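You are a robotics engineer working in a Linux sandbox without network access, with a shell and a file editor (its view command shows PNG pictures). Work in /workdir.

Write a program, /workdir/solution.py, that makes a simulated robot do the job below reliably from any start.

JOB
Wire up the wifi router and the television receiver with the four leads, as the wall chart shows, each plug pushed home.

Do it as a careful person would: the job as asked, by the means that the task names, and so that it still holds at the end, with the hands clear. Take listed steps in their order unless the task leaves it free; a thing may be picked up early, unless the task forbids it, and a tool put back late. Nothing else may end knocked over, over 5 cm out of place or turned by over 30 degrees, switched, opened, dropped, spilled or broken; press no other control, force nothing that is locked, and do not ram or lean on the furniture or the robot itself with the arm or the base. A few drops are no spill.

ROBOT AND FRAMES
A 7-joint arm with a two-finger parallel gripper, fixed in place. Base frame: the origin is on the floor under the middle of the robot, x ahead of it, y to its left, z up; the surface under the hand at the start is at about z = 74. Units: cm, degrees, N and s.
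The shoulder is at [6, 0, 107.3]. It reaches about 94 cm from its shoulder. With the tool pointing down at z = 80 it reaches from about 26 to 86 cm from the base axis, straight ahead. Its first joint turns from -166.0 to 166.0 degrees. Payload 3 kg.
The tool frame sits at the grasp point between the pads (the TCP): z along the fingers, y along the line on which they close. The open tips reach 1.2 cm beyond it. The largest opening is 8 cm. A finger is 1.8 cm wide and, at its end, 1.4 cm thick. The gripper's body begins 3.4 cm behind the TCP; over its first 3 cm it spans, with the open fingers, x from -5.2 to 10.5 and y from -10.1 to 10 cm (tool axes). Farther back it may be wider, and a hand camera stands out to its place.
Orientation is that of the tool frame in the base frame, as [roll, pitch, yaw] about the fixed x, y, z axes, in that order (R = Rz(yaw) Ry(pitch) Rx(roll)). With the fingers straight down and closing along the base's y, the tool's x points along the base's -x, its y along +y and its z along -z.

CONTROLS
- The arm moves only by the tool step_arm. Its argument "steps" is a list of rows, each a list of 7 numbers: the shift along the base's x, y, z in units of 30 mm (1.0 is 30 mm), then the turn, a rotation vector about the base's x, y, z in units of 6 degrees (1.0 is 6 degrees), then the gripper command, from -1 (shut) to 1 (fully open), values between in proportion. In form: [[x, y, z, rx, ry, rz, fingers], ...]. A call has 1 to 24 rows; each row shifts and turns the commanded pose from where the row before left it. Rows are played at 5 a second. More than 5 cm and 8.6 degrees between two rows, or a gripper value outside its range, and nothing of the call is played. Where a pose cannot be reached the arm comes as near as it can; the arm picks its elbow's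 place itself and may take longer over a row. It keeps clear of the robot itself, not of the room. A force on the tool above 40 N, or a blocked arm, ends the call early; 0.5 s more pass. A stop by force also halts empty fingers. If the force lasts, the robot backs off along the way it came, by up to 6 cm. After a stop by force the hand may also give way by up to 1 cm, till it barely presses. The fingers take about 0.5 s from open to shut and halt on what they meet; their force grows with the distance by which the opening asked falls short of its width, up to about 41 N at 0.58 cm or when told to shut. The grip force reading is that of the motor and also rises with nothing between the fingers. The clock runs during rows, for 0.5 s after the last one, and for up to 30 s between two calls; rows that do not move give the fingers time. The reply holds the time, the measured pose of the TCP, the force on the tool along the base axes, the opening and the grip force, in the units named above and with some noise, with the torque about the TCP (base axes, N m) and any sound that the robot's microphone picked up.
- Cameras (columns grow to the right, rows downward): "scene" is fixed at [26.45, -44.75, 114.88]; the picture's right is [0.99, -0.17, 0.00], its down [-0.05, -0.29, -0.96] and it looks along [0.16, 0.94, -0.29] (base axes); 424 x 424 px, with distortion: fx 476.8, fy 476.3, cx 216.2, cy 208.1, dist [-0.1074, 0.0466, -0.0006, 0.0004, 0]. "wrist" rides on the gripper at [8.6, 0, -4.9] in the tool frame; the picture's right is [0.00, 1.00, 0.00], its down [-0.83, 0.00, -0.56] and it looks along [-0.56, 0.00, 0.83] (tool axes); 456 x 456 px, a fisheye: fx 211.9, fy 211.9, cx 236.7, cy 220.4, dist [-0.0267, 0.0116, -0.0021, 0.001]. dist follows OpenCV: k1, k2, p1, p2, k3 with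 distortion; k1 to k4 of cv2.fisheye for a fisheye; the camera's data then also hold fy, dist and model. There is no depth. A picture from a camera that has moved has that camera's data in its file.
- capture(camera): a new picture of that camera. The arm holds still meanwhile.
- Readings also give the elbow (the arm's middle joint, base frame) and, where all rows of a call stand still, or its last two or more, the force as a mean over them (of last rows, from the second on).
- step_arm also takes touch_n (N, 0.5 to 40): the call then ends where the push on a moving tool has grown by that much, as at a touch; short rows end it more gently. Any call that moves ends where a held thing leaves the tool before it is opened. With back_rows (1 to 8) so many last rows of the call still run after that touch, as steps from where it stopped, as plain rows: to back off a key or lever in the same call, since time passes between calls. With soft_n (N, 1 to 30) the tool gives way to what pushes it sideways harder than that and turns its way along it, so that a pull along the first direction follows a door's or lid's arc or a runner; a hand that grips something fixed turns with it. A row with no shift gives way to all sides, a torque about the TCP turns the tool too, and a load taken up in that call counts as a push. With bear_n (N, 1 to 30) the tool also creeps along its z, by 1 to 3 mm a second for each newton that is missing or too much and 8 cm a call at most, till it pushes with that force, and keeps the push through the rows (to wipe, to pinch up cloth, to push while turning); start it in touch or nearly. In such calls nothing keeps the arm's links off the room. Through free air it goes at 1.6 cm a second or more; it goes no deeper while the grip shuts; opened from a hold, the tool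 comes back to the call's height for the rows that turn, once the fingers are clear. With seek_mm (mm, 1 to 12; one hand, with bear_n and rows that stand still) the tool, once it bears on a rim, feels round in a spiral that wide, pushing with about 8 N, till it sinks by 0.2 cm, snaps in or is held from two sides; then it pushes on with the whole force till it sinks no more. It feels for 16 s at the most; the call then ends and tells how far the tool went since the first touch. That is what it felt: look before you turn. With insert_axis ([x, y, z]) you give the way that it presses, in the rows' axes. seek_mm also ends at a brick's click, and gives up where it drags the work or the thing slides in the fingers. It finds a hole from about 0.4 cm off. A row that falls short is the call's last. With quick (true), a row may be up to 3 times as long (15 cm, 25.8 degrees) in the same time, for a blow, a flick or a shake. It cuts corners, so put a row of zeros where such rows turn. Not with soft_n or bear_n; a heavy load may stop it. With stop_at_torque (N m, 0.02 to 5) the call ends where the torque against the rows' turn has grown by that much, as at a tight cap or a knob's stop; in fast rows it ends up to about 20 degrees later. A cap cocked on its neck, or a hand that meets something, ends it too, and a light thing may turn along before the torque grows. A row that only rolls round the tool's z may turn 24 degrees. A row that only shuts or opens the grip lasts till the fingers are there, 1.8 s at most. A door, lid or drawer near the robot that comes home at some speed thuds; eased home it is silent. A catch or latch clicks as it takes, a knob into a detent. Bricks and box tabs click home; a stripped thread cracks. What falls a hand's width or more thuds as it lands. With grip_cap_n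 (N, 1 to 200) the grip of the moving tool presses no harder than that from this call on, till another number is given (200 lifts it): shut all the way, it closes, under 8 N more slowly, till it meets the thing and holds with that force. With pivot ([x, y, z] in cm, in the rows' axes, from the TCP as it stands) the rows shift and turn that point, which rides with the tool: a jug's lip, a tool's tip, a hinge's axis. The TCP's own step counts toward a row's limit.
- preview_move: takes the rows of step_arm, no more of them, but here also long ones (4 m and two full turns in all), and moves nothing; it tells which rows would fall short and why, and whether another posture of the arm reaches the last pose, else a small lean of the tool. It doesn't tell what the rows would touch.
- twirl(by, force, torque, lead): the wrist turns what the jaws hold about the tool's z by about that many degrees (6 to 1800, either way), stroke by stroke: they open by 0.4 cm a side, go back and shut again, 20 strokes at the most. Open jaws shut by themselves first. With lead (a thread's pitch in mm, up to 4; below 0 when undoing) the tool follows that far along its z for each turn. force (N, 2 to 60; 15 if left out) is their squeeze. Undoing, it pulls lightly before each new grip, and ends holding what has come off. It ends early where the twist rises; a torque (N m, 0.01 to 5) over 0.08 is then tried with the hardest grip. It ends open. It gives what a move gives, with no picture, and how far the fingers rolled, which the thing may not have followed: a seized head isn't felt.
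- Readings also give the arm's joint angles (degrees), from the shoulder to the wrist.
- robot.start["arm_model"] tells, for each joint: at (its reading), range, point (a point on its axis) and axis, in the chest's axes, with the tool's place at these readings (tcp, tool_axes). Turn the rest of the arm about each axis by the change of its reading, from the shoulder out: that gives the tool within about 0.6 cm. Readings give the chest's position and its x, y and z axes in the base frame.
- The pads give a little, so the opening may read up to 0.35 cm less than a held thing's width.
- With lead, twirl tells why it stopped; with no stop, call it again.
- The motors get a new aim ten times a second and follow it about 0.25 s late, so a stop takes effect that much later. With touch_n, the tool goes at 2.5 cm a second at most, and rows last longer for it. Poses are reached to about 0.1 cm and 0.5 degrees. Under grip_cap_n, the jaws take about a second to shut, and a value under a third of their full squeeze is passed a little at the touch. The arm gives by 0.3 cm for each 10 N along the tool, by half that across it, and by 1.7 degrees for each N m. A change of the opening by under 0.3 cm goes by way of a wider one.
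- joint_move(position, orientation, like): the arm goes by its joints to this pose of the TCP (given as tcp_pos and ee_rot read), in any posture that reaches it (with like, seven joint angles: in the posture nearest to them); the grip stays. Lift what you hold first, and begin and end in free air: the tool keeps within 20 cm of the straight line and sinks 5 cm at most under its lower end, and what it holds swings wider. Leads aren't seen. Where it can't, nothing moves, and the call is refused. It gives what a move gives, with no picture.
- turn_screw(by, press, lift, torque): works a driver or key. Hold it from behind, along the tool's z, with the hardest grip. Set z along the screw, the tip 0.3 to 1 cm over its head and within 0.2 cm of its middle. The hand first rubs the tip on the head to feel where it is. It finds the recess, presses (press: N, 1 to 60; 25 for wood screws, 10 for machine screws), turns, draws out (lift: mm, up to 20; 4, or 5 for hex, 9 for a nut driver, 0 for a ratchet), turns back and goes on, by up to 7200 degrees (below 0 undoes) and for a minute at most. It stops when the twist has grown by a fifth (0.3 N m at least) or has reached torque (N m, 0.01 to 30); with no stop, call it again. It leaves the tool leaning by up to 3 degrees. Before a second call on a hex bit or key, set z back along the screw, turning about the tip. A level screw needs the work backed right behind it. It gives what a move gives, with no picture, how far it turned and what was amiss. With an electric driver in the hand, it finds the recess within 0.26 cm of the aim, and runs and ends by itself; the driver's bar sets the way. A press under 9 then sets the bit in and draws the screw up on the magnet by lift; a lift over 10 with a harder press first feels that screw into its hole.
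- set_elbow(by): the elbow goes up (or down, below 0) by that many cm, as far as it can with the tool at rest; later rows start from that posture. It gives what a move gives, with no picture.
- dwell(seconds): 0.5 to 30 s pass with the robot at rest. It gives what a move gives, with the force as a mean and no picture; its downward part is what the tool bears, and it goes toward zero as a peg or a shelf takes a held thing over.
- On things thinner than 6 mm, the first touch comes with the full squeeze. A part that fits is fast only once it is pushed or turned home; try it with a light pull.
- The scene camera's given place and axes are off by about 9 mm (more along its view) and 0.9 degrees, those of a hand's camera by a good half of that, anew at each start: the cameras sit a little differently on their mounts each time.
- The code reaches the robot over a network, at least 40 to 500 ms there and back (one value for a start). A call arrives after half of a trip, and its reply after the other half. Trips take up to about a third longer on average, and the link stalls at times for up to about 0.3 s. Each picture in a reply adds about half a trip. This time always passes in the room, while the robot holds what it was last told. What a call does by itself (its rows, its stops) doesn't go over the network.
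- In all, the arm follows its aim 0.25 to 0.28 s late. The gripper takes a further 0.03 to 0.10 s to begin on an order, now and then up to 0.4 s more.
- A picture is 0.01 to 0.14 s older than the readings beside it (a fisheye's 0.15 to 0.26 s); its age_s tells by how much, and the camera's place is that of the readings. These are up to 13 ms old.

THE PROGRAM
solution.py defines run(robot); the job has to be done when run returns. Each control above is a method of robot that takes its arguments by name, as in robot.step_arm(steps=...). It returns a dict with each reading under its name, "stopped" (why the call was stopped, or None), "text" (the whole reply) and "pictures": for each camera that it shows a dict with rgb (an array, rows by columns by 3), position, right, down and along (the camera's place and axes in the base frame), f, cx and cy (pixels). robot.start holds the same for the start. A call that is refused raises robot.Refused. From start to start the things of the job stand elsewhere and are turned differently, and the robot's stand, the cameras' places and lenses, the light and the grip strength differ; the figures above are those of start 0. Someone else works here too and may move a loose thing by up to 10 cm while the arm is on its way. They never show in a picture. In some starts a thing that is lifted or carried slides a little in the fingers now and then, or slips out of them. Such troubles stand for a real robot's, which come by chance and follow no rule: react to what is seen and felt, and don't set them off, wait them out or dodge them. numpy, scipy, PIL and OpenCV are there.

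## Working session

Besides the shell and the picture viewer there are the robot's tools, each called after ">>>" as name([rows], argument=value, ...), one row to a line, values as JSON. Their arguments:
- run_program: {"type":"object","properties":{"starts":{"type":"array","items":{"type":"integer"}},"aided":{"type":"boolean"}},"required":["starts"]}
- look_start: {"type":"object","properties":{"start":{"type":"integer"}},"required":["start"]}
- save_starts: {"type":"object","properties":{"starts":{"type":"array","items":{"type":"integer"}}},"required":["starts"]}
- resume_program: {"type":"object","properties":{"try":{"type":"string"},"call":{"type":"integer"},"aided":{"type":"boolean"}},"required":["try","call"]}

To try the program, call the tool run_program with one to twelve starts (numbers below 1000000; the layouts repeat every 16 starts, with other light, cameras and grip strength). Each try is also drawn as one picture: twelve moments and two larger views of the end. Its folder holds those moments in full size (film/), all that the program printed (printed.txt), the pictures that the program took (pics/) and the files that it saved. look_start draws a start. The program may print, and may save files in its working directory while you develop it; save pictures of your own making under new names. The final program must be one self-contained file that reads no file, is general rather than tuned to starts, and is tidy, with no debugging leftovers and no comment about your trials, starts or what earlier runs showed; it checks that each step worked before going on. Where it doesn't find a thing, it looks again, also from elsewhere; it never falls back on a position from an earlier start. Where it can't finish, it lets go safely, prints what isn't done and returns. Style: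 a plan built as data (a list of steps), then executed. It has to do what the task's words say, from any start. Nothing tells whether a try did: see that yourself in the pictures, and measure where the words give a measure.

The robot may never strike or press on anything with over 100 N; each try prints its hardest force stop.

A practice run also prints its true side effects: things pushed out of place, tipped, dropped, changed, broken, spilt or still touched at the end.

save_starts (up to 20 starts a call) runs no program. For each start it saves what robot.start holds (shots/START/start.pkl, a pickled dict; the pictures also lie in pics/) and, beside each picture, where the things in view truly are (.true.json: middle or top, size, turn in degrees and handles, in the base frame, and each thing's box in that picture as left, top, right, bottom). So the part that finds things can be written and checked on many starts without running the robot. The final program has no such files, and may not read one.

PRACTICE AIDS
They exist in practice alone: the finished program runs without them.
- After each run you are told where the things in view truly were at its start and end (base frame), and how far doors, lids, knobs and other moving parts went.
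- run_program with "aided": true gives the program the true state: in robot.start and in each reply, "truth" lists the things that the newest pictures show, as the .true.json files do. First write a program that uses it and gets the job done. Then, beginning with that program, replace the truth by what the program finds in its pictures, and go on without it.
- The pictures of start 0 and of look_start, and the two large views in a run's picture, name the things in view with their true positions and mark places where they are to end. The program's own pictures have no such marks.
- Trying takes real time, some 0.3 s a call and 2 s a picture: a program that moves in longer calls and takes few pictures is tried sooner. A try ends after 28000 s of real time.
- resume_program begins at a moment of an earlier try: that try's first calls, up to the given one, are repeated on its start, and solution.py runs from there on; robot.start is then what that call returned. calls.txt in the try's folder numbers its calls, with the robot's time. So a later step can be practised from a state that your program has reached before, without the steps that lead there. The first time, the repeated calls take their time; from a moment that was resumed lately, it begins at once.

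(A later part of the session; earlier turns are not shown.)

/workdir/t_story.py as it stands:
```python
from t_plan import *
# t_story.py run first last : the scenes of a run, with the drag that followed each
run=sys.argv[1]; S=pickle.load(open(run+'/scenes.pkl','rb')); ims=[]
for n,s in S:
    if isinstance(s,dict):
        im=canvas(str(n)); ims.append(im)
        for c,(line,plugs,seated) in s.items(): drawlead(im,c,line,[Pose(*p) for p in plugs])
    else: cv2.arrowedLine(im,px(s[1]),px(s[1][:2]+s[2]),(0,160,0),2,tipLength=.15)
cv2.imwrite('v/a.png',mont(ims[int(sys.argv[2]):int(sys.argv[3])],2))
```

```bash
cd /workdir; cat src/a_head.py src/e_plan.py
```

```text
"""Wire the router and the television receiver to the network panel as the wall chart shows.

Lengths are in cm and angles in degrees. The bench frame has its origin on the desk under the
panel's middle socket: x runs along the boxes to the right, y into the wall and z up. A heading
is a turn about z, zero facing the wall.
"""
from dataclasses import dataclass, replace
from functools import cache
from itertools import combinations, product

import cv2
import numpy as np
from scipy import ndimage, sparse
from scipy.sparse.csgraph import dijkstra
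from scipy.optimize import least_squares
from scipy.spatial import cKDTree
from scipy.spatial.transform import Rotation

UP = np.array([0.0, 0.0, 1.0])
INWARD = np.array([0.0, 1.0, 0.0])
ROUGH_DESK_Z = 74.0

# The equipment, in the bench frame.
SOCKET_Z = 3.6
SOCKETS = {
    "router WAN": (-31.0, "network"), "router LAN": (-26.0, "network"), "router POWER": (-21.0, "power"),
    "panel POWER": (-10.0, "power"), "panel WIFI": (-5.0, "network"), "panel PHONE": (0.0, "network"),
    "panel FILMS": (5.0, "network"), "panel SCREEN": (10.0, "video"),
    "receiver VIDEO": (21.0, "video"), "receiver USB": (26.0, "usb"), "receiver LAN": (31.0, "network"),
}
MOUTHS = {"network": (1.4, 1.0), "power": (0.75, 0.75), "video": (1.6, 0.62), "usb": (1.45, 0.65)}
WALL_Y = 10.5
CHART_SCALE = 0.818
CHART_LINES_Z = (17.2, 18.3)
CHART_INKS = {"red": (0.1, 1.0, 1.0), "black": (1.0, 1.0, 1.0), "yellow": (0.0, 0.2, 1.0), "blue": (1.0, 0.5, 0.0)}

# Coarse look of the bench: x range, y range, z range, samples along each, brightness, warmth.
PATCHES = [
    ((-32, -20), (1.5, 6.5), (7, 7), (6, 3, 1), 1.0, 0.2),
    ((-32, -20), (0, 0), (1.5, 5.5), (6, 1, 2), 0.8, 0.3),
    ((-11, 11), (1.5, 6.5), (7.5, 7.5), (8, 3, 1), 0.6, 0.0),
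    ((-11, 11), (0, 0), (1.5, 5.5), (8, 1, 2), 0.4, 0.2),
    ((20, 32), (1.5, 6.5), (7, 7), (6, 3, 1), 0.2, 0.1),
    ((20, 32), (0, 0), (1.5, 5.5), (6, 1, 2), 0.15, 0.4),
    ((-42, 42), (-26, -2), (0, 0), (12, 4, 1), 0.5, 1.0),
    ((-40, 40), (-1.5, -1.5), (0, 0), (16, 1, 1), 0.45, 1.0),
    ((-40, 40), (WALL_Y, WALL_Y), (9.5, 9.5), (16, 1, 1), 0.65, 0.3),
    ((-27, 27), (WALL_Y, WALL_Y), (15, 15), (10, 1, 1), 0.7, 0.3),
    ((-9, 9), (WALL_Y, WALL_Y), (21, 24), (4, 1, 2), 0.35, 0.2),
    ((17, 26), (WALL_Y, WALL_Y), (21, 24), (4, 1, 2), 0.18, 0.2),
]


class Trouble(Exception):
    """A step did not work out."""


def turn(axis, degrees):
    return Rotation.from_euler(axis, degrees, degrees=True).as_matrix()


def twist_of(axes):
    return Rotation.from_matrix(axes).as_rotvec(degrees=True)


def wrap(degrees):
    return (degrees + 180.0) % 360.0 - 180.0


def unit(vector):
    return vector / (np.linalg.norm(vector, axis=-1, keepdims=True) + 1e-12)


def cross(a, b):
    return a[..., 0] * b[..., 1] - a[..., 1] * b[..., 0]


def heading_of(direction):
    return np.degrees(np.arctan2(-direction[..., 0], direction[..., 1]))


def pitch_of(pose):
    return np.degrees(np.arcsin(pose.axes[2, 1]))


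def winding(directions):
    """The angle through which a series of directions turns."""
    return wrap(np.diff(heading_of(directions))).sum(-1)


@dataclass(frozen=True)
class Pose:
    """A place and the axes (columns) of a frame."""
    at: np.ndarray
    axes: np.ndarray

    def __matmul__(self, other):
        return Pose(self.apply(other.at), self.axes @ other.axes)

    def apply(self, points):
        return np.asarray(points, float) @ self.axes.T + self.at

    def inverse(self):
        return Pose(-self.at @ self.axes, self.axes.T)

    def shifted(self, by):
        return Pose(self.at + by, self.axes)


def small_pose(six):
    """The pose of a shift and a rotation vector in degrees."""
    return Pose(np.array(six[:3], float), Rotation.from_rotvec(six[3:6], degrees=True).as_matrix())


def hand_pose(at, heading=0.0, lean=0.0, bank=0.0):
    """Fingers down, the camera behind them looking along the heading, the wrist leaning back and to the right."""
    down = np.array([[0.0, -1.0, 0.0], [-1.0, 0.0, 0.0], [0.0, 0.0, -1.0]])
    return Pose(np.array(at, float), turn("z", heading) @ turn("x", lean) @ turn("y", bank) @ down)


# ---------------------------------------------------------------------------------- making room

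NODE_SPACING = 1.8
STIFFNESS = 4000.0
PLUG_DRAG = 14.0
GRIP_BACK = 0.3
PLUG_GRIP_Z = 1.6
OVER_CABLE = 0.3
LEAN = 5.0
EXTRA_LEANS = (0.0, 7.0, 15.0)
FINGERTIP = 1.2
CABLE_OPENING = 1.5
DRAG_SHIFTS = np.arange(2.0, 47.0, 2.0)[:, None, None] * turn("z", np.arange(0.0, 360.0, 15.0)[:, None])[:, :2, 0]
HAND_CORNERS = np.array([(side * across, ahead) for side in (-1, 1)
                         for across, ahead in ((10.1, 2.4), (3.0, 5.0), (10.1, -3.4), (3.0, -10.8))])


def follow(nodes, pinned, held, steps, shifts, swing=0.0):
    """Foresee a cable's shapes as a pair of its nodes is led along: stiff, of fixed length, dragging on the desk.

    held is the first node of the pair. At each step it turns by the swing and moves by one of the trial shifts."""
    count, trials = len(nodes), len(shifts)
    differ = np.diff(np.eye(count), axis=0)
    lengths = np.linalg.norm(differ @ nodes, axis=1)
    rest = np.radians(wrap(np.diff(heading_of(differ @ nodes))))
    stiffness = np.sqrt(STIFFNESS / NODE_SPACING * np.r_[10.0, np.ones(count - 4), 10.0])
    drag = np.r_[PLUG_DRAG, np.full(count - 2, NODE_SPACING), PLUG_DRAG]
    led = np.isin(np.arange(count), (held, held + 1))
    fixed = led | np.r_[[pinned[0]] * 2, [False] * (count - 4), [pinned[1]] * 2]
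    shapes, slid = [np.tile(nodes, (trials, 1, 1))], np.full((trials, count), 0.5)
    for _ in range(steps):
        shape, goal = shapes[-1], shapes[-1].copy()
        middle = shape[:, led].mean(1, keepdims=True)
        goal[:, led] = middle + shifts[:, None] + (shape[:, led] - middle) @ turn("z", swing)[:2, :2].T
        for _ in range(3):
            edges = differ @ shape
            sizes = np.linalg.norm(edges, axis=-1, keepdims=True)
            stretch, slant = ((differ[:, :, None] * rates[:, :, None]).reshape(trials, count - 1, -1)
                              for rates in (edges / sizes, edges[..., ::-1] * [-1, 1] / sizes ** 2))
            rates = np.hstack([40.0 * stretch, stiffness[:, None] * np.diff(slant, axis=1)])
            strain = np.hstack([40.0 * (sizes[..., 0] - lengths),
                                stiffness * (np.radians(wrap(np.diff(heading_of(edges)))) - rest)])
            hold = np.repeat(np.where(fixed, 1e5, drag / slid), 2, axis=1)
            pull = hold * (goal - shape).reshape(trials, -1) - (strain[:, None] @ rates)[:, 0]
            matrix = rates.transpose(0, 2, 1) @ rates + hold[..., None] * np.eye(2 * count)
            shape = shape + np.linalg.solve(matrix, pull[..., None]).reshape(shape.shape)
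            slid = np.linalg.norm(shape - shapes[-1], axis=-1) + 0.05
        shapes.append(shape)
    return np.array(shapes[1:])


def finger_room(at, ahead, opening, tips_z, things):
    """How far the fingers, coming down at each place, stay from the nearest thing (of one set, or of a set each)."""
    offsets, above = things[..., :2] - at[:, None], things[..., 2] + CABLE_RADIUS - tips_z
    along = np.abs((offsets * ahead[:, None]).sum(-1)) - 0.9 - 0.08 * above
    across = np.abs(cross(offsets, ahead[:, None])) - opening / 2 - 1.4 - np.clip(above - 1.8, 0.0, 3.0)
    room = np.hypot(along.clip(0), across.clip(0)) + np.maximum(along, across).clip(max=0)
    return np.where(above > -0.15, room - CABLE_RADIUS, 9.0).min(1)


def rest_of_lead(shapes, plug):
    """For each shape of a lead, points on its last plug and on the cable, but for the stretch at its first plug."""
    ahead = unit(shapes[:, -1:] - shapes[:, -2:-1])
    across, along = grid(np.array([-1, 1]) * (plug.width / 2 - CABLE_RADIUS), [-1.2, 0.4, 2.0], 0).reshape(-1, 3).T[:2]
    body = shapes[:, -1:] + along[:, None] * ahead + across[:, None] * ahead[..., ::-1] * [1, -1]
    points = np.hstack([shapes[:, 3:], body])
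    return np.dstack([points, np.full(points.shape[:2], 2 * CABLE_RADIUS)])


def box_room(at, ahead, extra_lean=0.0):
    """How far the hand, gripping on the desk, stays in front of the boxes."""
    return -at[:, 1] - (ahead * [-1, 1] @ (HAND_CORNERS - [0.0, 0.08 * extra_lean]).T).max(1)


def extra_lean_for(plug):
    """How much further back the hand has to lean to take a plug that lies near the boxes."""
    ahead = unit(plug.axes[None, :2, 1])
    at = plug.at[:2] - GRIP_BACK * ahead
    return max(EXTRA_LEANS, key=lambda extra: min(box_room(at, ahead, extra + pitch_of(plug))[0], 0.4))


def desk_room(at, front, side):
    """How far places stay inside margins along the desk's front and sides."""
    return np.minimum(at[:, 1] - DESK_FRONT_Y - front, DESK_HALF_X - np.abs(at[:, 0]) - side)


def short_of(margins, wanted):
    return np.clip(wanted - np.asarray(margins), 0.0, None)


def grip_height(cable_z):
    return max(FINGERTIP + 0.17, cable_z - 0.3)


@dataclass(frozen=True)
class Drag:
    """Take a cable at a place, lift it so far, turn it by the swing and move it along."""
    colour: str
    at: np.ndarray
    heading: float
    lift: float
    swing: float
    shift: np.ndarray


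@dataclass(frozen=True)
class Scene:
    """The leads as last seen, and what follows from that for the hand."""
    leads: dict
    crossings: list
    standing_out: dict
    wiring: dict
    shoulder: np.ndarray

    def others(self, colour):
        return [lead for lead in self.leads.values() if lead.colour != colour]

    def taken_sockets(self, colour):
        return [socket for socket, seated in zip(self.wiring[colour], self.leads[colour].seated) if seated]

    def things(self, colour):
        return np.vstack([lead.outline() for lead in self.others(colour)])

    def lies_on(self, upper, lower):
        return any((crossing.upper, crossing.lower) == (upper, lower) for crossing in self.crossings)

    def nodes(self, colour):
        return resample(self.leads[colour].line, NODE_SPACING)

    def distance(self, colour, points):
        """How far points lie from a lead, seen from above."""
        return np.minimum(cKDTree(self.leads[colour].line[:, :2]).query(points, distance_upper_bound=5.0)[0], 5.0)

    def wrist_room(self, at, ahead):
        """How much further the wrist could turn to the right, in tens of degrees."""
        return 0.1 * (112.0 + heading_of(ahead) - heading_of(at - self.shoulder))

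    def plug_margins(self, colour, end, shapes, things, tips_z=PLUG_GRIP_Z - FINGERTIP):
        """For each shape of a lead, by how much a plug meets each need for being picked up; below zero it fails."""
        ordered = shapes[:, ::-1] if end else shapes
        ahead = unit(ordered[:, 0] - ordered[:, 1])
        at = ordered[:, 0] - GRIP_BACK * ahead
        route = np.linspace(at, np.tile([SOCKETS[self.wiring[colour][end]][0], -6.0], (len(at), 1)), 40, axis=1)
        hooked = np.zeros(len(at), bool)
        for other in self.others(colour):
            on_top = self.lies_on(colour, other.colour) and not self.lies_on(other.colour, colour)
            if all(other.seated) and not on_top:
                hooked |= np.all([self.distance(other.colour, line).min(1) < 1.0 for line in (shapes, route)], 0)
        plug = self.leads[colour].shape
        room = np.minimum(*(finger_room(at, ahead, plug.width + 0.9, tips_z, points)
                            for points in (things, rest_of_lead(ordered, plug))))
        facing = np.interp(np.abs(heading_of(ahead)), (0, 75, 115, 180), (8.0, 0.5, 0.0, -6.0))
        return np.array([room - 0.2,
                         np.max([box_room(at, ahead, extra) for extra in EXTRA_LEANS], 0) - 0.2,
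                         0.5 * (np.linalg.norm(at - self.shoulder, axis=1) - 37.0),
                         desk_room(at, 1.5, 1.5),
                         np.minimum(facing, self.wrist_room(at, ahead)),
                         np.where(hooked, -3.0, 3.0)])

    def is_free(self, colour, end, over_cables=True):
        """Whether a plug can be picked up and carried to its socket, with the fingertips above flat cables or not."""
        lead = self.leads[colour]
        plug = lead.plugs[end]
        things = np.vstack([self.things(colour), lead.outline(skip=end * (len(lead.line) - 1))])
        rests = plug.at[2] < lead.shape.height / 2 + 0.6 and -20.0 < pitch_of(plug) < 15.0
        tips_z = PLUG_GRIP_Z - FINGERTIP + 2 * OVER_CABLE * over_cables
        return rests and self.plug_margins(colour, end, self.nodes(colour)[None, :, :2], things, tips_z).min() > 0

    def plugs_cost(self, colour, shapes, weights):
        """How badly the loose plugs of each shape of a lead lie."""
        things = self.things(colour)[::2]
        return sum(weight * short_of(self.plug_margins(colour, end, shapes, things), 1.8).sum(0)
                   for end, weight in enumerate(weights) if not self.leads[colour].seated[end])

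    def grips(self, colour):
        """The places where the fingers can take a cable, as (node, place, direction, room)."""
        lead, nodes, found = self.leads[colour], self.nodes(colour), []
        for node in range(2, len(nodes) - 3):
            at = (nodes[node] + nodes[node + 1]) / 2
            ahead = unit((nodes[node + 1] - nodes[node])[:2])
            ahead *= 1 if ahead @ (unit(at[:2] - self.shoulder) + [-0.3, 1.0]) > 0 else -1
            things = np.vstack([self.things(colour), lead.outline(skip=(node + 0.5) * NODE_SPACING / STEP)])
            room = min(finger_room(at[None, :2], ahead[None], CABLE_OPENING, grip_height(at[2]) - FINGERTIP, things)[0],
                       box_room(at[None, :2], ahead[None])[0])
            held_by_socket = any(seated and span * NODE_SPACING < 13.0
                                 for seated, span in zip(lead.seated, (node, len(nodes) - 2 - node)))
            on_desk = at[1] > DESK_FRONT_Y - 0.3 and np.linalg.norm(at[:2] - self.shoulder) > 29.0
            if room > 0.25 and on_desk and not held_by_socket:
                found.append((node, at, ahead, room))
        return found

    def open_shifts(self, colour, node, at, ahead, hop):
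        """Which of the trial shifts of a gripped cable keep the fingers clear and leave a seated plug some slack."""
        lead, nodes = self.leads[colour], self.nodes(colour)[:, :2]
        places = (at[:2] + DRAG_SHIFTS).reshape(-1, 2)
        middles = (at[:2] + DRAG_SHIFTS - DRAG_SHIFTS[0] / 2).reshape(-1, 2)
        aheads = np.tile(ahead, (len(places), 1))
        margins = [box_room(places, aheads), self.wrist_room(places, aheads), desk_room(places, 0.5, 0.0)]
        for other in self.others(colour):
            if not hop or (any(other.seated) and not self.lies_on(colour, other.colour)):
                margins += [finger_room(spots, aheads, 0.5, 0.3, other.outline()) - 0.2 for spots in (places, middles)]
        clear = np.minimum.accumulate(np.min(margins, 0).reshape(DRAG_SHIFTS.shape[:2])).ravel() > 0
        clear &= finger_room(places, aheads, CABLE_OPENING, 0.3, self.things(colour)) > 0.1
        for seated, index, span in zip(lead.seated, (0, -1), (node, len(nodes) - 2 - node)):
            if seated:
                clear &= np.linalg.norm(places - nodes[index] + [0, 4], axis=1) < (span * NODE_SPACING - 5) * 0.85
        return clear.reshape(DRAG_SHIFTS.shape[:2])

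    def edge_cost(self, colour, shapes):
        """The cost of each shape of a lead for nearing the desk's edges or the boxes."""
        loose = shapes[:, [index for index, seated in zip((0, -1), self.leads[colour].seated) if not seated]]
        margins = [loose[..., 1] - DESK_FRONT_Y, DESK_HALF_X - np.abs(loose[..., 0]), -loose[..., 1]]
        return 3.0 * short_of(margins, 4.0).sum((0, 2)) + 0.5 * short_of(shapes[..., 1].min(1), DESK_FRONT_Y - 2.0)

    def untidiness(self, colour, shapes):
        """The cost of each shape of a lead for nearing an edge or other leads, or taking those it crosses along."""
        cost, nodes = self.edge_cost(colour, shapes), self.nodes(colour)[:, :2]
        for other in self.others(colour):
            if not self.lies_on(colour, other.colour) and not self.lies_on(other.colour, colour):
                cost += short_of(self.distance(other.colour, shapes).min(1), 1.5)
            elif not all(other.seated):
                theirs = self.nodes(other.colour)[:, :2]
                taken_along = theirs + (shapes - nodes)[:, cKDTree(nodes).query(theirs)[1]]
                cost += (1.0 if self.lies_on(other.colour, colour) else 0.25) * self.edge_cost(other.colour, taken_along)
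        return cost

    def best_drag(self, colour, cost_of, tried):
        """The drag of a lead that leads to the shape of least cost, or None.

        A loose lead that lies on top is lifted high, so that its plugs do not hook the one below. The places of
        earlier drags are shunned, and after two of them the cable may be turned as well."""
        nodes, seated, grips = self.nodes(colour)[:, :2], self.leads[colour].seated, self.grips(colour)
        unders = [crossing.at[:2] for crossing in self.crossings if crossing.lower == colour]
        on_top = not unders and not any(seated) and any(crossing.upper == colour for crossing in self.crossings)
        swings = (0.0, 45.0, -45.0) if len(tried) > 1 else (0.0,)
        best = np.inf, None
        for (node, at, ahead, room), swing in product(grips[::1 + len(grips) // 12], swings):
            hop = all(np.linalg.norm(place - at[:2]) > 14.0 for place in unders)
            clear = self.open_shifts(colour, node, at, turn("z", swing)[:2, :2] @ ahead, hop)
            if not clear.any():
                continue
            steps = clear.nonzero()[0].max() + 1
            turned = follow(nodes, seated, node, 4, np.zeros((1, 2)), swing / 4)[-1, 0]
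            shapes, shifts = follow(turned, seated, node, steps, DRAG_SHIFTS[0])[clear[:steps]], DRAG_SHIFTS[clear]
            cost = cost_of(shapes) + self.untidiness(colour, shapes) + 0.04 * np.linalg.norm(shifts, axis=1)
            cost += 0.01 * abs(swing) + short_of(room, 0.8)
            cost += 0.15 * short_of(np.linalg.norm(at[:2] - self.shoulder), 38.0)
            cost += sum(3.0 * (np.linalg.norm(at - place) < 3.0) for place in tried)
            if cost.min() < best[0]:
                lift = 10.0 if on_top else 4.0 if hop else 0.3
                best = cost.min(), Drag(colour, at, float(heading_of(ahead)), lift, swing, shifts[cost.argmin()])
        return best[1]
```

```bash
cd /workdir; cat src/f_arm.py src/g_job.py
```

```text
# ---------------------------------------------------------------------------------- the arm

class Arm:
    """The robot, spoken to in the bench frame."""

    def __init__(self, robot):
        self.robot = robot
        self.reading = robot.start
        self.bench = small_pose(np.zeros(6))
        self.seat = small_pose(np.zeros(6))
        self.aim = self.measured()
        self.opening = 8.0
        self.clicked = False

    def measured(self):
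        return Pose(np.array(self.reading["tcp_pos"], float), turn("xyz", self.reading["ee_rot"]))

    @property
    def pose(self):
        return self.bench.inverse() @ self.measured()

    @property
    def shoulder(self):
        return self.bench.inverse().apply([*self.robot.start["arm_model"]["point"][0][:2], 0.0])[:2]

    @property
    def gap(self):
        return float(self.reading["finger_gap"])

    def row(self, shift=(0, 0, 0), twist=(0, 0, 0)):
        return [float(v) for v in (*np.divide(shift, 3.0), *np.divide(twist, 6.0), self.opening / 4.0 - 1.0)]

    def play(self, rows, **options):
        """Play rows; False if the robot ended them early or fell short."""
        for first in range(0, len(rows), 24):
            self.reading = self.robot.step_arm(steps=rows[first:first + 24], **options)
            self.clicked |= any(word in line for line in self.reading["text"].splitlines() if line.startswith("heard")
                                for word in ("snap", "click"))
            if self.reading["stopped"] or "out of reach" in self.reading["text"]:
                self.aim = self.measured()
                return False
        return True

    def move(self, *poses, pace=3.5, rest=3, **options):
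        """Go through the poses in straight lines, at so many cm a row, and settle."""
        rows = []
        for pose in poses:
            goal = self.bench @ pose
            shift = goal.at - self.aim.at
            twist = twist_of(goal.axes @ self.aim.axes.T)
            count = int(max(1, np.ceil(np.linalg.norm(shift) / pace), np.ceil(np.linalg.norm(twist) / 7.0)))
            rows += [self.row(shift / count, twist / count)] * count
            self.aim = goal
        arrived = self.play(rows + [self.row()] * rest, **options)
        if arrived and rest:
            error = self.aim.inverse() @ self.measured()
            self.aim = self.aim @ small_pose(np.r_[error.at, twist_of(error.axes)] / 2)
        return arrived

    def go(self, *poses, **options):
        """A move that is expected to meet nothing."""
        if not self.move(*poses, **options):
            raise Trouble(self.reading["stopped"] or "a place is out of reach")

    def unwind(self, pose):
        """Go by the joints to a pose, with the elbow up and the wrist unrolled."""
        goal = self.bench @ pose
        outward, facing = (float(heading_of(self.bench.axes[:2, :2] @ way)) + 90.0
                           for way in (pose.at[:2] - self.shoulder, -pose.axes[:2, 0]))
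        angles = Rotation.from_matrix(goal.axes).as_euler("xyz", degrees=True)
        self.reading = self.robot.joint_move(position=goal.at.tolist(), orientation=angles.tolist(),
                                             like=[wrap(outward), 5.0, 0.0, 140.0, 0.0, 35.0, wrap(outward - facing)])
        self.aim = self.measured()

    def set_fingers(self, opening):
        self.opening = float(np.clip(opening, 0.0, 8.0))
        self.play([self.row()] * 3)

    def rise(self, height):
        """Draw the fingers straight up, open them wide so that nothing clings, and go on up away from the wall."""
        pose = self.pose
        if pose.at[2] < height - 0.5:
            self.move(pose.shifted(min(4.0, height - pose.at[2]) * UP), rest=0)
            self.set_fingers(8.0)
            self.move(Pose(np.array([pose.at[0], min(pose.at[1], -5.0), height]), pose.axes), rest=0)

    def raw_view(self):
        return View.of(self.robot.capture(camera="wrist")["pictures"]["wrist"], self.measured())

    def in_bench(self, raw):
        into = self.bench.inverse()
        return replace(raw, pose=into @ raw.pose @ self.seat, hand=into @ raw.hand)

    def sight(self):
        return Sight.of(self.in_bench(self.raw_view()), self.gap)


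# ---------------------------------------------------------------------------------- the job

TRAVEL_Z = 12.0
CARRY_Z = 7.0
GUARD_N = 4.0
PUSH_N = 18.0
HOME = hand_pose((0, -14, 17), 0, 10)
CALIBRATION_POSES = [hand_pose(*pose) for pose in (
    ((-14, -11, 12), 35, 0, 0), ((-27, -7, 10), 0, 8, 22), ((-14, -11, 12), -35, 10, 0), ((1, -7, 10), 0, 5, -22),
    ((14, -11, 12), 35, 5, 0), ((25, -7, 10), 0, 8, 22), ((14, -11, 12), -35, -5, 0))]


def survey_poses(offset):
    """A zigzag over the desk, so that cables running either way show their height."""
    return [hand_pose((x + offset, -5, 17)) if k % 2 else hand_pose((x + offset, -19, 16 - abs(offset) / 2), 0, -10)
            for k, x in enumerate(range(-36, 37, 12))]


def holding_level(held, x, y):
    """The hand at carrying height, turned so that its plug is level and faces the wall."""
    return Pose(np.array([x, y, CARRY_Z]), held.axes.T)


class Job:
    def __init__(self, robot):
        self.arm = Arm(robot)
        self.wiring = None
        self.scene = None
        self.dragged_at = []
        self.deepest = {}
        self.doubtful = set()

    # Getting to know the place.

    def find_bench(self):
        arm, pictures = self.arm, self.arm.robot.start["pictures"]
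        views = [View.of(pictures["scene"]), View.of(pictures["wrist"], arm.measured())]
        for heading in (30.0, -60.0, 30.0, None):
            bench, fit = locate_bench(views)
            if fit > 0.6:
                arm.bench = bench
                return
            if heading is None:
                raise Trouble("the equipment is not in sight")
            arm.go(Pose(turn("z", heading) @ arm.pose.at, turn("z", heading) @ arm.pose.axes))
            views = [View.of(arm.robot.capture(camera="scene")["pictures"]["scene"]), *views[1:], arm.raw_view()]

    def measure_sockets(self):
        arm = self.arm
        arm.go(hand_pose((arm.pose.at[0], -18, max(arm.pose.at[2], 24))), rest=0)
        for offset in ((0, 0, 0), (0, -4, 2), (-6, -2, 0), (6, -2, 0)):
            arm.go(HOME.shifted(offset))
            view = arm.raw_view()
            correction, fit = match_socket_row(arm.in_bench(view))
            if fit > 0.6:
                break
        else:
            raise Trouble("the sockets do not show")
        arm.bench = arm.bench @ correction
        sightings = []
        for number, pose in enumerate([None, *CALIBRATION_POSES]):
            if pose:
                arm.go(pose)
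                view = arm.raw_view()
            found = find_sockets(arm.in_bench(view), 1.5 if number < 3 else 0.7, arm.gap)
            if found:
                sightings.append((view, found))
                arm.bench, arm.seat, error = fit_bench(sightings, arm.bench)
        if len(sightings) < 6 or error > 0.4:
            raise Trouble("the sockets' places do not agree between pictures")

    def read_wall_chart(self):
        for y, z in ((-7, 24), (-10, 26), (-6, 22)):
            self.wiring = read_chart([self.look_from(hand_pose((x, y, z), 0, 8)).view for x in (17, 0, -17)])
            if self.wiring:
                return
        raise Trouble("the wall chart cannot be read")

    def survey(self):
        """Look over the whole desk; if a lead is not made out, from other places too, allowing for hidden bends."""
        arm, sights = self.arm, []
        self.scene = None
        arm.rise(TRAVEL_Z)
        arm.opening = 8.0
        for offset, tolerance in ((0.0, LENGTH_TOLERANCE), (5.0, 0.25), (-4.0, 0.55)):
            poses = survey_poses(offset)
            sights = sights[-7:] if offset > 0 else []
            for pose in poses if arm.pose.at[0] < 0 else poses[::-1]:
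                self.keep_posture()
                sights.append(self.look_from(pose))
            volumes = carve(sights)
            leads = {colour: find_lead(sights, volumes[colour], colour, sockets, tolerance)
                     for colour, sockets in self.wiring.items()}
            if all(leads.values()):
                crossings = [c for pair in combinations(leads.values(), 2) for c in find_crossings(sights, *pair)]
                depths = {socket: standing_out(sights, colour, socket) for colour, lead in leads.items()
                          for socket, seated in zip(self.wiring[colour], lead.seated) if seated}
                self.deepest = {socket: min(depth, self.deepest.get(socket, 0.3)) for socket, depth in depths.items()}
                self.scene = Scene(leads, crossings, depths, self.wiring, arm.shoulder)
                return
        raise Trouble("cannot make out the " + " and the ".join(c for c in LEADS if not leads[c]) + " lead")

    def keep_posture(self):
        """Return to a plain posture if the elbow has wandered or the wrist has rolled over."""
        arm = self.arm
        joints = np.abs(arm.reading["joint angles"])
        if joints[2] > 50.0 or joints[4] > 100.0:
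            arm.move(Pose(np.array([arm.pose.at[0], -18.0, 17.0]), arm.pose.axes), rest=0)
            arm.move(HOME)
            arm.unwind(HOME)

    def look_from(self, pose):
        """A sight from a pose, or from as near to it as the arm comes."""
        if not self.arm.move(pose) and self.arm.reading["stopped"]:
            raise Trouble(self.arm.reading["stopped"])
        return self.arm.sight()

    # Making room.

    def shut_on(self, grip):
        """Come down round something, feeling the way, and shut the fingers."""
        arm = self.arm
        down = arm.move(grip.shifted(0.6 * UP), pace=0.5, touch_n=GUARD_N)
        arm.aim = arm.measured()
        down = down and arm.move(grip, pace=0.12, touch_n=GUARD_N)
        if not down and arm.pose.at[2] > grip.at[2] + 0.15:
            raise Trouble("something is in the way of the fingers")
        arm.set_fingers(0.0)

    def drag(self, drag):
        arm = self.arm
        self.dragged_at.append(drag.at)
        grip = hand_pose([*drag.at[:2], grip_height(drag.at[2])], drag.heading)
        arm.opening = CABLE_OPENING
        arm.go(grip.shifted([0, 0, TRAVEL_Z - 2]), grip.shifted([0, 0, 4.0]))
        patch = grid(np.linspace(-0.6, 0.6, 13), np.linspace(-0.8, 0.8, 5), 0)
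        between = Pose(drag.at, turn("z", drag.heading)).apply(patch)
        if arm.sight().mask(drag.colour, between)[0].max(0).mean() < 0.4:
            raise Trouble(f"the {drag.colour} cable is not where it was")
        self.shut_on(grip)
        if not 0.12 < arm.gap < 0.7:
            raise Trouble(f"missed the {drag.colour} cable")
        self.doubtful.update(self.wiring[drag.colour])
        turned = hand_pose(grip.at + drag.lift * UP, drag.heading + drag.swing)
        route = [grip.shifted(drag.lift * UP), *map(turned.shifted, np.linspace((0, 0, 0), (*drag.shift, 0), 6))]
        arm.move(*map(self.eased, route), pace=1.0, rest=0, touch_n=GUARD_N)
        if arm.gap < 0.12:
            raise Trouble(f"the {drag.colour} cable has slipped out")
        down = hand_pose([*arm.pose.at[:2], FINGERTIP + 0.45], heading_of(-arm.pose.axes[:, 0]))
        arm.move(down, pace=1.0, rest=0, touch_n=GUARD_N)
        arm.set_fingers(CABLE_OPENING)

    def eased(self, pose):
        """Close to the robot, tip the hand outward so that the wrist stays bent."""
        outward = np.r_[pose.at[:2] - self.arm.shoulder, 0.0]
        tip = float(np.clip(42.0 - np.linalg.norm(outward), 0.0, 12.0))
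        tipping = small_pose([0, 0, 0, *(tip * np.cross(UP, unit(outward)))])
        return Pose(pose.at + 0.03 * tip * UP, tipping.axes @ pose.axes)

    def next_end(self, colour):
        """The end to plug in next: a free one, and the one that pulls the lead after it."""
        lead, xs = self.scene.leads[colour], [SOCKETS[name][0] for name in self.wiring[colour]]
        if any(lead.seated):
            return lead.seated.index(False)
        leading = int(lead.plugs[0].at[0] + lead.plugs[1].at[0] < sum(xs))
        room_for_other = (lead.plugs[leading].at[0] - xs[1 - leading]) * (1 if leading else -1) > 5.0
        swap = room_for_other and not self.scene.is_free(colour, leading) and self.scene.is_free(colour, 1 - leading)
        return 1 - leading if swap else leading

    def hindrances(self, colour, end, stubborn):
        """The leads to drag before this plug can go in, the most pressing first, each with a cost to bring down."""
        scene = self.scene
        lead = scene.leads[colour]
        spot = lead.plugs[end].at[:2]
        left, right = (SOCKETS[name][0] for name in self.wiring[colour])
        loose = [other for other in scene.others(colour) if not all(other.seated)]

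        def still_on_top(shapes):
            overlap = (short_of(scene.distance(colour, shapes), 4.8) ** 2).sum(1)
            return 0.5 * overlap + scene.plugs_cost(other.colour, shapes, (0.15, 0.15))

        def still_shut_in(shapes):
            return 2.0 * np.abs(shapes[..., 1].min(1) + 27.0) + short_of(scene.distance(colour, shapes).min(1), 4.0)

        def still_beside(shapes):
            room = np.linalg.norm(shapes - spot, axis=-1).min(1)
            passed_over = np.abs(winding(shapes - spot) - winding(other.line[:, :2] - spot)) > 180.0
            return 2.0 * short_of(room, 4.8) + 20.0 * passed_over + scene.plugs_cost(other.colour, shapes, (0.15, 0.15))

        def still_awkward(shapes):
            moved = np.linalg.norm(shapes[:, -end] - spot, axis=1)
            return scene.plugs_cost(colour, shapes, (0.4, 1.0) if end else (1.0, 0.4)) + stubborn * short_of(moved, 4.0)

        for other in [] if any(lead.seated) else loose:
            x, y = other.line[:, 0], other.line[:, 1]
            in_loop = ((x > left - 3) & (x < right + 3)).any() and y.min() > -25.3
            if scene.lies_on(other.colour, colour):
                yield other.colour, still_on_top
            elif CABLE_LENGTHS[colour] > 40 and in_loop and not any(other.seated):
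                yield other.colour, still_shut_in
        if stubborn or not scene.is_free(colour, end):
            for other in loose if len(self.dragged_at) % 2 else []:
                if scene.distance(other.colour, spot) < 3.5:
                    yield other.colour, still_beside
            yield colour, still_awkward

    # Handling a plug.

    def locate_plug(self, colour, end):
        """Measure a loose plug from close by, ending right above it; glare may spoil one of the pictures."""
        arm, plug = self.arm, self.scene.leads[colour].plugs[end]
        heading = heading_of(plug.axes[:, 1])
        spot = Pose(plug.at * [1, 1, 0], turn("z", heading))
        arm.opening = 5.0
        sights = []
        for offset in ((-5.0, 3.0, 10.0), (5.0, 3.0, 10.0), (0.0, 0.0, 6.5)):
            at = spot.apply(offset)
            sights.append(self.look_from(hand_pose((at[0], min(at[1], -4.0), at[2]), heading)))
        seen, overlaps = fit_plug(sights, colour, plug, (1, 1, 0.3, 6, 6, 20))
        if np.median(overlaps) < 0.72 or min(overlaps) < 0.35 or np.linalg.norm(seen.at - plug.at) > 0.8:
            raise Trouble(f"the {colour} plug is not where it was")
        return resting_pose(seen, SHAPES[LEADS[colour]])

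    def grasp(self, colour, plug, extra_lean=0.0, higher=0.0):
        """Take a plug by its sides; gives its pose in the hand."""
        arm, shape = self.arm, SHAPES[LEADS[colour]]
        place = (0.0, -GRIP_BACK - 0.015 * extra_lean, PLUG_GRIP_Z - shape.height / 2 + higher + 0.01 * extra_lean)
        grip = plug @ hand_pose(place, 0, LEAN + extra_lean)
        arm.opening = shape.width + 0.9
        arm.go(grip.shifted([0, 0, 4.0]))
        self.shut_on(grip)
        self.check_hold(colour)
        return Pose((arm.pose.inverse() @ plug).at * [1, 0, 1], grip.axes.T @ plug.axes)

    def check_hold(self, colour):
        shape = SHAPES[LEADS[colour]]
        if not shape.width - 0.3 < self.arm.gap < shape.widest_hold:
            raise Trouble(f"the {colour} plug is not squarely in the fingers")

    def carry(self, colour, socket, held):
        """Bring the plug in front of its socket; a long way ends a little beyond, to draw slack along."""
        arm, x = self.arm, SOCKETS[socket][0]
        start = arm.pose
        route = [start.shifted([0, 0, CARRY_Z - start.at[2]])]
        if abs(x - start.at[0]) > 28.0:
            route.append(holding_level(held, x + 5.0 * np.sign(x - start.at[0]), -11.0))
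        arrived = arm.move(*route, holding_level(held, x, -7.5), pace=1.0, touch_n=GUARD_N)
        self.check_hold(colour)
        if not arrived:
            raise Trouble(f"the {colour} lead has caught on something")

    def push(self, colour, socket, held):
        """Press the held plug inward, feeling for the way; whether it snapped in or reached its full depth."""
        arm = self.arm
        arm.play([arm.row()] * 2, bear_n=PUSH_N, seek_mm=4, insert_axis=[float(v) for v in arm.bench.axes[:, 1]])
        arm.aim = arm.measured()
        self.check_hold(colour)
        return arm.clicked or abs(seated_pose(colour, socket).at[1] - (arm.pose @ held).at[1]) < 0.3

    def insert(self, colour, socket, held):
        arm, shape = self.arm, SHAPES[LEADS[colour]]
        for rise in (0.0, 0.5, -0.5):
            mouth = seated_pose(colour, socket).shifted([0.0, -shape.nose_length, rise]) @ held.inverse()
            arm.clicked = False
            arm.go(mouth.shifted(-1.8 * INWARD), pace=1.0, rest=0, touch_n=GUARD_N)
            if arm.move(mouth.shifted(-0.7 * INWARD), pace=0.5, touch_n=GUARD_N):
                arm.move(mouth.shifted(0.4 * INWARD), pace=0.25, rest=0, touch_n=2.5)
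            self.check_hold(colour)
            if self.push(colour, socket, held):
                return
            arm.move(arm.pose.shifted(-1.2 * INWARD), pace=0.4, rest=0)
        raise Trouble(f"the {colour} plug does not go into {socket}")

    def lay_down(self, colour, held):
        """Put the plug in the fingers on a free place of the desk."""
        arm, here = self.arm, self.arm.pose
        places = grid(here.at[0] + np.arange(-14.0, 15.0), np.arange(-21.0, -8.0), 0).reshape(-1, 3)[:, :2]
        places = places[np.abs(places[:, 0]) < DESK_HALF_X - 4]
        room = finger_room(places, np.tile(INWARD[:2], (len(places), 1)), 3.0, 0.3, self.scene.things(colour))
        place = places[np.argmax(np.minimum(room, 2.0) - 0.08 * np.linalg.norm(places - here.at[:2], axis=1))]
        arm.move(Pose(np.array([here.at[0], min(here.at[1], -6.0), here.at[2]]), here.axes),
                 holding_level(held, *place), pace=1.0, rest=0, touch_n=GUARD_N)
        arm.move(arm.pose.shifted([0, 0, PLUG_GRIP_Z + 0.1 - arm.pose.at[2]]), pace=0.5, rest=0, touch_n=GUARD_N)

    def let_go(self):
        if self.arm.opening == 0.0:
            self.arm.set_fingers(self.arm.gap + 0.9)
        self.arm.rise(TRAVEL_Z)

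    def plug_in(self, colour, end):
        socket = self.wiring[colour][end]
        plug = self.locate_plug(colour, end)
        higher = 0.0 if self.scene.is_free(colour, end, over_cables=False) else OVER_CABLE
        held = self.grasp(colour, plug, extra_lean_for(plug), higher)
        try:
            self.carry(colour, socket, held)
            self.insert(colour, socket, held)
        except Trouble:
            if self.arm.gap > 0.12:
                self.lay_down(colour, held)
            raise
        self.dragged_at = []
        self.doubtful = self.doubtful - {socket} if self.arm.clicked else self.doubtful | {socket}

    def press_home(self, colour, socket):
        """Push in again a plug that has worked loose, did not click or had its cable pulled at."""
        plug = seated_pose(colour, socket).shifted((self.deepest[socket] - self.scene.standing_out[socket]) * INWARD)
        self.arm.go(hand_pose((plug.at[0], -5.0, TRAVEL_Z), 0, LEAN), rest=0)
        self.arm.clicked = False
        if not self.push(colour, socket, self.grasp(colour, plug)):
            raise Trouble(f"the {colour} plug does not go home in {socket}")
        self.deepest[socket] = np.inf
        self.doubtful.discard(socket)

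    # A lead from start to end.

    def is_home(self, socket):
        return socket in self.deepest and self.scene.standing_out[socket] < self.deepest[socket] + 0.14

    def next_move(self, colour, stubborn):
        """What to do next for a lead, as a method and its arguments; None when both its plugs are home."""
        lead = self.scene.leads[colour]
        for socket in self.scene.taken_sockets(colour):
            if not self.is_home(socket) or (all(lead.seated) and socket in self.doubtful):
                return self.press_home, colour, socket
        if all(lead.seated):
            return None
        end = self.next_end(colour)
        for hindrance in self.hindrances(colour, end, stubborn):
            drag = self.scene.best_drag(*hindrance, self.dragged_at)
            if drag:
                return self.drag, drag
        return self.plug_in, colour, end

    def connect(self, colour):
        """Work on a lead, looking again after every move, until both its plugs are home."""
        self.dragged_at, failures = [], 0
        if self.scene is None:
            self.survey()
        for _ in range(16):
            move = self.next_move(colour, failures > 1)
            if move is None:
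                return
            try:
                self.keep_posture()
                move[0](*move[1:])
                failures = 0
            except Trouble as trouble:
                print(f"{colour} lead: {trouble}; looking again")
                failures += 1
            self.let_go()
            self.survey()
        if self.next_move(colour, False):
            raise Trouble("its plugs are not both home")

    def order(self):
        """Short leads first, as they then hang clear of the desk; among equals the one that lies on top."""
        def rank(colour):
            equals = [other for other in LEADS if CABLE_LENGTHS[other] == CABLE_LENGTHS[colour]]
            covered = any(self.scene.lies_on(other, colour) for other in equals)
            return CABLE_LENGTHS[colour], covered, -max(self.scene.leads[colour].line[:, 1].min(), -26.0)
        return sorted(LEADS, key=rank)

    def unfinished(self):
        return [f"the {colour} plug is not seen home in {socket}" for colour in LEADS for socket in self.wiring[colour]
                if self.scene is None or not self.is_home(socket)]

    def withdraw(self):
        self.let_go()
        self.arm.go(HOME.shifted([0, -4, 6]))


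# ---------------------------------------------------------------------------------- the plan

@dataclass(frozen=True)
class Step:
    what: str
    action: object
    arguments: tuple = ()
    vital: bool = False


def preparation(job):
    return [Step("find the equipment", job.find_bench, vital=True),
            Step("measure the sockets", job.measure_sockets, vital=True),
            Step("read the wall chart", job.read_wall_chart, vital=True),
            Step("find the leads", job.survey, vital=True)]


def wiring_plan(job):
    """Each lead is connected, and gone over again once the others are in."""
    steps = [Step(f"{verb} the {colour} lead ({' to '.join(job.wiring[colour])})", job.connect, (colour,))
             for verb in ("connect", "check") for colour in job.order()]
    return [*steps, Step("take the hand clear", job.withdraw)]


def execute(job, plan):
    """Carry out the steps in turn; False if a vital one failed."""
    for step in plan:
        try:
            step.action(*step.arguments)
        except (Trouble, job.arm.robot.Refused) as trouble:
            print(f"Could not {step.what}: {trouble}")
            job.let_go()
            if step.vital:
                return False
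    return True


def run(robot):
    job = Job(robot)
    if execute(job, preparation(job)):
        execute(job, wiring_plan(job))
        undone = job.unfinished()
    else:
        undone = ["no lead is connected"]
    print("Not done: " + "; ".join(undone) if undone else "Done: all eight plugs are home.")
```

```bash
cd /workdir; cat shim.py; python t_story.py runs/024_start13 0 200 2>&1 | head -60
```

```text
# ---- development recorder
import pickle as _pk, time as _tm, builtins as _bi
_LOG=open('dbg.txt','w')
def dbg(*a): _bi.print(*a,file=_LOG,flush=True)
def print(*a): dbg('PRINT',*a); _bi.print(*a)
class _Rec:
    def __init__(s,robot,replay=None,upto=0):
        s._r=robot; s.log=[]; s.Refused=robot.Refused if robot is not None else Exception
        s.old=replay; s.upto=upto; s.truth=None
        s.start=replay[0][2] if replay else robot.start
        s._add('start',{},s.start)
    def _add(s,name,k,r):
        q=dict(r)
        q['pictures']={c:{**p,'rgb':cv2.imencode('.png',np.asarray(p['rgb']))[1]} for c,p in r.get('pictures',{}).items()}
        s.log.append((name,k,q))
    def __getattr__(s,name):
        def call(**k):
            i=len(s.log)
            if s.old and i<=s.upto:
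                assert s.old[i][0]==name,(i,name,s.old[i][0]); r=s.old[i][2]
            else: r=getattr(s._r,name)(**k)
            s._add(name,k,r)
            if name=='joint_move': dbg('     posture',i,_r(s.log[-2][2].get('joint angles',0),0),_r(r['joint angles'],0),r['stopped'])
            if name=='capture' and 'truth' in r: s.truth=r['truth']
            for l in r['text'].split('\n'):
                if 'leant' in l or 'out of reach' in l or (l.startswith('heard') and l!='heard: snap') or (l.startswith('stopped') and 'as much as was asked' not in l and 'it sank and bears' not in l): dbg('     !',i,l[:170])
            ja=r.get('joint angles')
            if ja and abs(ja[4])>75: dbg('     ! joints',i,ja)
            return r
        return call
def _load(path):
    L=_pk.load(open(path,'rb'))
    for _,_,r in L:
        for p in r['pictures'].values(): p['rgb']=cv2.imdecode(p['rgb'],cv2.IMREAD_UNCHANGED)
    return L
def _r(v,n=1): return np.round(np.asarray(v,float),n).tolist()
def _ang(p): return _r(Rotation.from_matrix(p.axes).as_euler('ZXY',degrees=True),0)
def _truth(job,colour,near):
    T=[(job.arm.bench.inverse().apply(t['centre']),t.get('yaw'),t.get('tilt')) for t in job.arm.robot.truth or [] if t['name']==colour+' plug']
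    return min(T,key=lambda t:np.linalg.norm(t[0]-near)) if T else None
_SCENES=[]
def _wrap(name,before=None,after=None):
    f=getattr(Job,name)
    def g(self,*a):
        if before: before(self,*a)
        r=f(self,*a)
        if after: after(self,r,*a)
        return r
    setattr(Job,name,g)
def _n(j): return f"[{len(j.arm.robot.log)-1} {j.arm.reading['time_s']:.0f}s]"
def _scene(j,r):
    s=j.scene; _SCENES.append((len(j.arm.robot.log)-1,{c:(l.line,[(p.at,p.axes) for p in l.plugs],l.seated) for c,l in s.leads.items()}))
    dbg(_n(j),'scene',' | '.join(c[:3]+' '+' '.join('IN' if st else '%.0f,%.0f,%.1f/%.0f,%.0f,%.0f'%(*p.at,*_ang(p)) for p,st in zip(l.plugs,l.seated)) for c,l in s.leads.items()),[c.upper[:3]+'>'+c.lower[:3] for c in s.crossings])
def _located(j,p,c,e):
    t=_truth(j,c,p.at); dbg(_n(j),'plug',c,e,_r(p.at[:2]),_ang(p)[0],'err',t and (_r(p.at-t[0],2),t[1] is not None and round(wrap(_ang(p)[0]-t[1]-45)),t[2]))
def _grasped(j,held,c,p,extra=0,higher=0):
    if extra or higher or pitch_of(p): dbg('   LEAN',extra,'higher',higher,round(pitch_of(p)),j.arm.gap,_r(j.arm.pose.at-p.at,2))
    if _HAND: j.arm.sight()
def _ins0(j,c,s,held):
    if _HAND: j.arm.sight()
    p=j.arm.pose@held; t=_truth(j,c,p.at)
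    if t and (np.linalg.norm(t[0]-p.at-[0,-.2*(c=='black'),0])>.3 or abs((t[2] or 90)-90)>4): dbg(_n(j),'SLID? gap',j.arm.gap,'held',_r(held.at,2),'true-held',_r(t[0]-p.at,2),t[2])
def _push1(j,r,c,s,held): dbg(_n(j),'push',s,r,j.arm.clicked,j.arm.gap,_r((j.arm.pose@held).at-seated_pose(c,s).at,2))
def _drag0(j,d):
    _SCENES.append((len(j.arm.robot.log)-1,(d.colour,d.at,d.shift)))
    dbg(_n(j),'drag',(d.colour,_r(d.at),round(d.heading),d.lift,d.swing,_r(d.shift)))
def _drag1(j,r,d):
    if np.linalg.norm(j.arm.pose.at[:2]-d.at[:2]-d.shift)>1: dbg('   DRAG SHORT',_r(j.arm.pose.at))
_hindrances=Job.hindrances
def _hind(j,c,e,st):
    for r in _hindrances(j,c,e,st):
        dbg('   hindered',c,e,st,'move',r[0],r[1].__name__,_r(j.scene.plug_margins(c,e,j.scene.nodes(c)[None,:,:2],j.scene.things(c))[:,0])); yield r
Job.hindrances=_hind
def _cal(j,r):
    a=j.arm; dbg('bench',_r(a.bench.at,2),'shoulder',_r(a.shoulder)); _pk.dump(((a.bench.at,a.bench.axes),(a.seat.at,a.seat.axes)),open('cal.pkl','wb'))
_wrap('survey',None,_scene); _wrap('locate_plug',None,_located); _wrap('grasp',None,_grasped); _wrap('insert',_ins0); _wrap('push',None,_push1)
_wrap('drag',_drag0,_drag1); _wrap('measure_sockets',None,_cal); _wrap('press_home',lambda j,c,s:dbg('PRESS',s,j.deepest[s],j.scene.standing_out[s])); _wrap('lay_down',lambda j,c,h:dbg('LAY',c))
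_HAND=False
_REPLAY=None
_run=run
def run(robot):
    rec=_Rec(robot,_load(_REPLAY[0]),_REPLAY[1]) if _REPLAY else _Rec(robot)
    try: _run(rec)
    finally: _pk.dump(rec.log,open('rec.pkl','wb')); _pk.dump(_SCENES,open('scenes.pkl','wb'))
```

```bash
cd /workdir; head -40 runs/024_start13/dbg.txt | cut -c1-260; echo; grep -h LEAN runs/024_*/dbg.txt | awk '{print $2, $5}' | sort | uniq -c; grep -h "LEAN" runs/0[12]*/dbg.txt | grep -v "LEAN 0.0 higher 0.3 0 " | head -60
```

```text
bench [38.71, 51.7, 73.97] shoulder [13.4, -59.7]
[37 56s] scene red -19,-10,0.7/10,-0,-4 -8,-9,0.7/9,0,4 | bla 19,-6,0.6/1,0,16 30,-6,0.5/0,-1,15 | yel 7,-10,0.8/-10,0,3 33,-14,0.7/-11,1,-6 | blu -28,-5,0.8/-24,-0,10 -5,-17,0.8/-26,-2,2 []
[43 65s] plug black 0 [18.5, -5.7] 1.0 err ([0.09, 0.19, 0.02], 0, 90)
   LEAN 0.0 higher 0.3 0 2.04 [-0.04, -0.41, 1.22]
[50 81s] SLID? gap 2.01 held [-0.29, -0.0, 1.25] true-held [0.01, -0.0, -0.44] 118
[54 104s] push panel SCREEN False False 2.01 [-0.01, -0.5, -0.08]
[59 127s] push panel SCREEN False False 2.01 [0.09, -0.52, 0.48]
[64 146s] push panel SCREEN False False 2.01 [-0.08, -0.35, -0.56]
LAY black
PRINT black lead: the black plug does not go into panel SCREEN; looking again
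[85 178s] scene red -19,-10,0.6/10,-0,-4 -8,-9,0.6/9,0,2 | bla 14,-8,0.8/3,7,22 27,-6,0.5/-11,1,-2 | yel 7,-10,0.8/-11,1,2 33,-14,0.8/-11,1,-5 | blu -28,-5,0.7/-25,-0,10 -5,-17,0.8/-26,-1,1 []
[91 189s] plug black 0 [13.7, -8.3] 3.0 err ([-0.0, 0.09, 0.07], 0, 98)
   LEAN 0.0 higher 0.3 10 1.99 [0.17, -0.5, 1.23]
[102 213s] push panel SCREEN True True 2.02 [-0.04, 0.03, 0.18]
[120 237s] scene red -19,-10,0.6/10,-0,-4 -8,-9,0.6/9,0,3 | bla IN 26,-6,0.5/-33,0,3 | yel 7,-10,0.8/-10,1,3 33,-14,0.8/-11,1,-5 | blu -28,-5,0.7/-25,1,11 -5,-17,0.8/-26,-1,2 []
   hindered black 1 False move black still_awkward [3.8, -0.1, 8.8, 16.9, 4.7, 3.0]
[120 237s] drag ('black', [21.8, -13.3, 0.3], -35, 4.0, 0.0, [-0.5, -1.9])
[145 281s] scene red -19,-10,0.7/10,-0,-3 -8,-9,0.7/9,-0,4 | bla IN 26,-8,0.6/-38,1,1 | yel 7,-10,0.7/-11,1,3 33,-14,0.8/-11,1,-5 | blu -28,-5,0.8/-24,-0,11 -5,-17,0.8/-26,-2,2 []
[151 292s] plug black 1 [26.0, -8.4] -38.0 err ([0.15, 0.05, 0.02], 0, 90)
   LEAN 0.0 higher 0.3 0 2.02 [-0.18, -0.21, 1.28]
[162 316s] push receiver VIDEO True True 2.02 [-0.06, 0.16, 0.05]
[180 340s] scene red -19,-10,0.6/10,0,-4 -8,-9,0.7/9,0,3 | bla IN IN | yel 7,-10,0.8/-11,1,3 33,-14,0.8/-10,2,-5 | blu -28,-5,0.8/-25,0,10 -5,-17,0.9/-26,-1,2 []
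PRESS panel SCREEN -0.09999999999999964 -0.07499999999999962
[187 360s] push panel SCREEN True False 1.99 [-0.12, 0.01, 0.04]
[205 384s] scene red -19,-10,0.6/10,-0,-4 -8,-9,0.6/9,0,3 | bla IN IN | yel 7,-10,0.8/-10,1,1 33,-14,0.8/-11,1,-5 | blu -28,-5,0.8/-25,0,10 -5,-17,0.8/-25,-2,2 []
[211 393s] plug red 0 [-19.3, -10.4] 10.0 err ([0.02, -0.01, 0.02], 0, 90)
   LEAN 0.0 higher 0.3 0 1.21 [0.1, -0.38, 1.23]
[222 416s] push router POWER True True 1.21 [-0.06, 0.04, 0.03]
[240 440s] scene red IN -8,-8,0.6/-21,-0,10 | bla IN IN | yel 7,-10,0.8/-11,1,3 33,-14,0.8/-11,1,-5 | blu -28,-5,0.8/-25,0,10 -5,-17,0.8/-25,-1,3 []
[246 451s] plug red 1 [-8.5, -8.1] -21.0 err ([0.09, 0.05, 0.02], 0, 90)
   LEAN 0.0 higher 0.3 0 1.22 [-0.2, -0.15, 1.15]
[257 474s] push panel POWER True True 1.22 [-0.07, 0.03, 0.05]
[275 499s] scene red IN IN | bla IN IN | yel 7,-10,0.8/-11,1,-1 33,-14,0.8/-10,1,-5 | blu -28,-5,0.8/-24,-1,9 -5,-17,0.8/-25,-0,3 []
   hindered yellow 0 False move yellow still_awkward [-1.6, 5.5, 6.5, 17.5, 6.9, 3.0]
[275 499s] drag ('yellow', [5.3, -19.5, 0.3], -5, 4.0, 0.0, [-5.8, -1.6])
[300 544s] scene red IN IN | bla IN IN | yel 1,-11,0.8/-11,1,6 32,-14,0.7/-35,1,-5 | blu -28,-5,0.8/-25,-0,10 -5,-17,0.8/-25,-0,3 []
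[306 554s] plug yellow 0 [1.3, -11.2] -11.0 err ([0.03, -0.13, 0.02], 0, 90)
   LEAN 0.0 higher 0.3 0 1.54 [-0.09, -0.29, 1.26]
[319 595s] push router WAN True True 1.54 [-0.11, 0.01, 0.06]
[337 618s] scene red IN IN | bla IN IN | yel IN 5,-17,0.7/-57,-0,-10 | blu -28,-5,0.8/-24,-0,9 -5,-17,0.8/-25,-1,2 ['yel>blu', 'yel>blu']

     89 0.0 0
      1 0.0 10
      5 15.0 0
      2 7.0 0
   LEAN 15.0 0 2.01 [-0.24, -0.55, 1.11]
   LEAN 7.0 0 2.04 [-0.17, -0.26, 1.01]
   LEAN 15.0 0 1.54 [-0.12, -0.55, 1.02]
   LEAN 15.0 0 1.21 [0.23, -0.49, 1.05]
   LEAN 15.0 0 1.54 [0.02, -0.46, 0.92]
   LEAN 15.0 0 1.22 [-0.05, -0.43, 1.13]
   LEAN 7.0 0 1.25 [-0.11, -0.4, 1.0]
   LEAN 7.0 0 2.03 [0.02, -0.38, 1.04]
   LEAN 15.0 0 2.02 [0.41, -0.38, 1.11]
   LEAN 7.0 0 1.18 [0.09, -0.4, 1.03]
   LEAN 15.0 0 1.23 [0.02, -0.48, 1.08]
   LEAN 7.0 0 1.24 [-0.07, -0.29, 1.04]
   LEAN 7.0 0 2.02 [0.11, -0.3, 0.88]
   LEAN 15.0 0 2.04 [0.38, -0.47, 1.16]
   LEAN 7.0 higher 0.3 0 1.18 [0.1, -0.46, 1.31]
   LEAN 0.0 higher 0.3 10 1.99 [0.17, -0.5, 1.23]
   LEAN 15.0 higher 0.3 0 1.51 [-0.04, -0.62, 1.21]
   LEAN 15.0 higher 0.3 0 1.23 [0.27, -0.34, 1.41]
   LEAN 15.0 higher 0.3 0 1.2 [-0.1, -0.59, 1.4]
   LEAN 7.0 higher 0.3 0 1.19 [-0.08, -0.28, 1.41]
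   LEAN 15.0 higher 0.3 0 2.05 [-0.07, -0.52, 1.44]
   LEAN 15.0 higher 0.3 0 1.98 [0.31, -0.4, 1.46]
```

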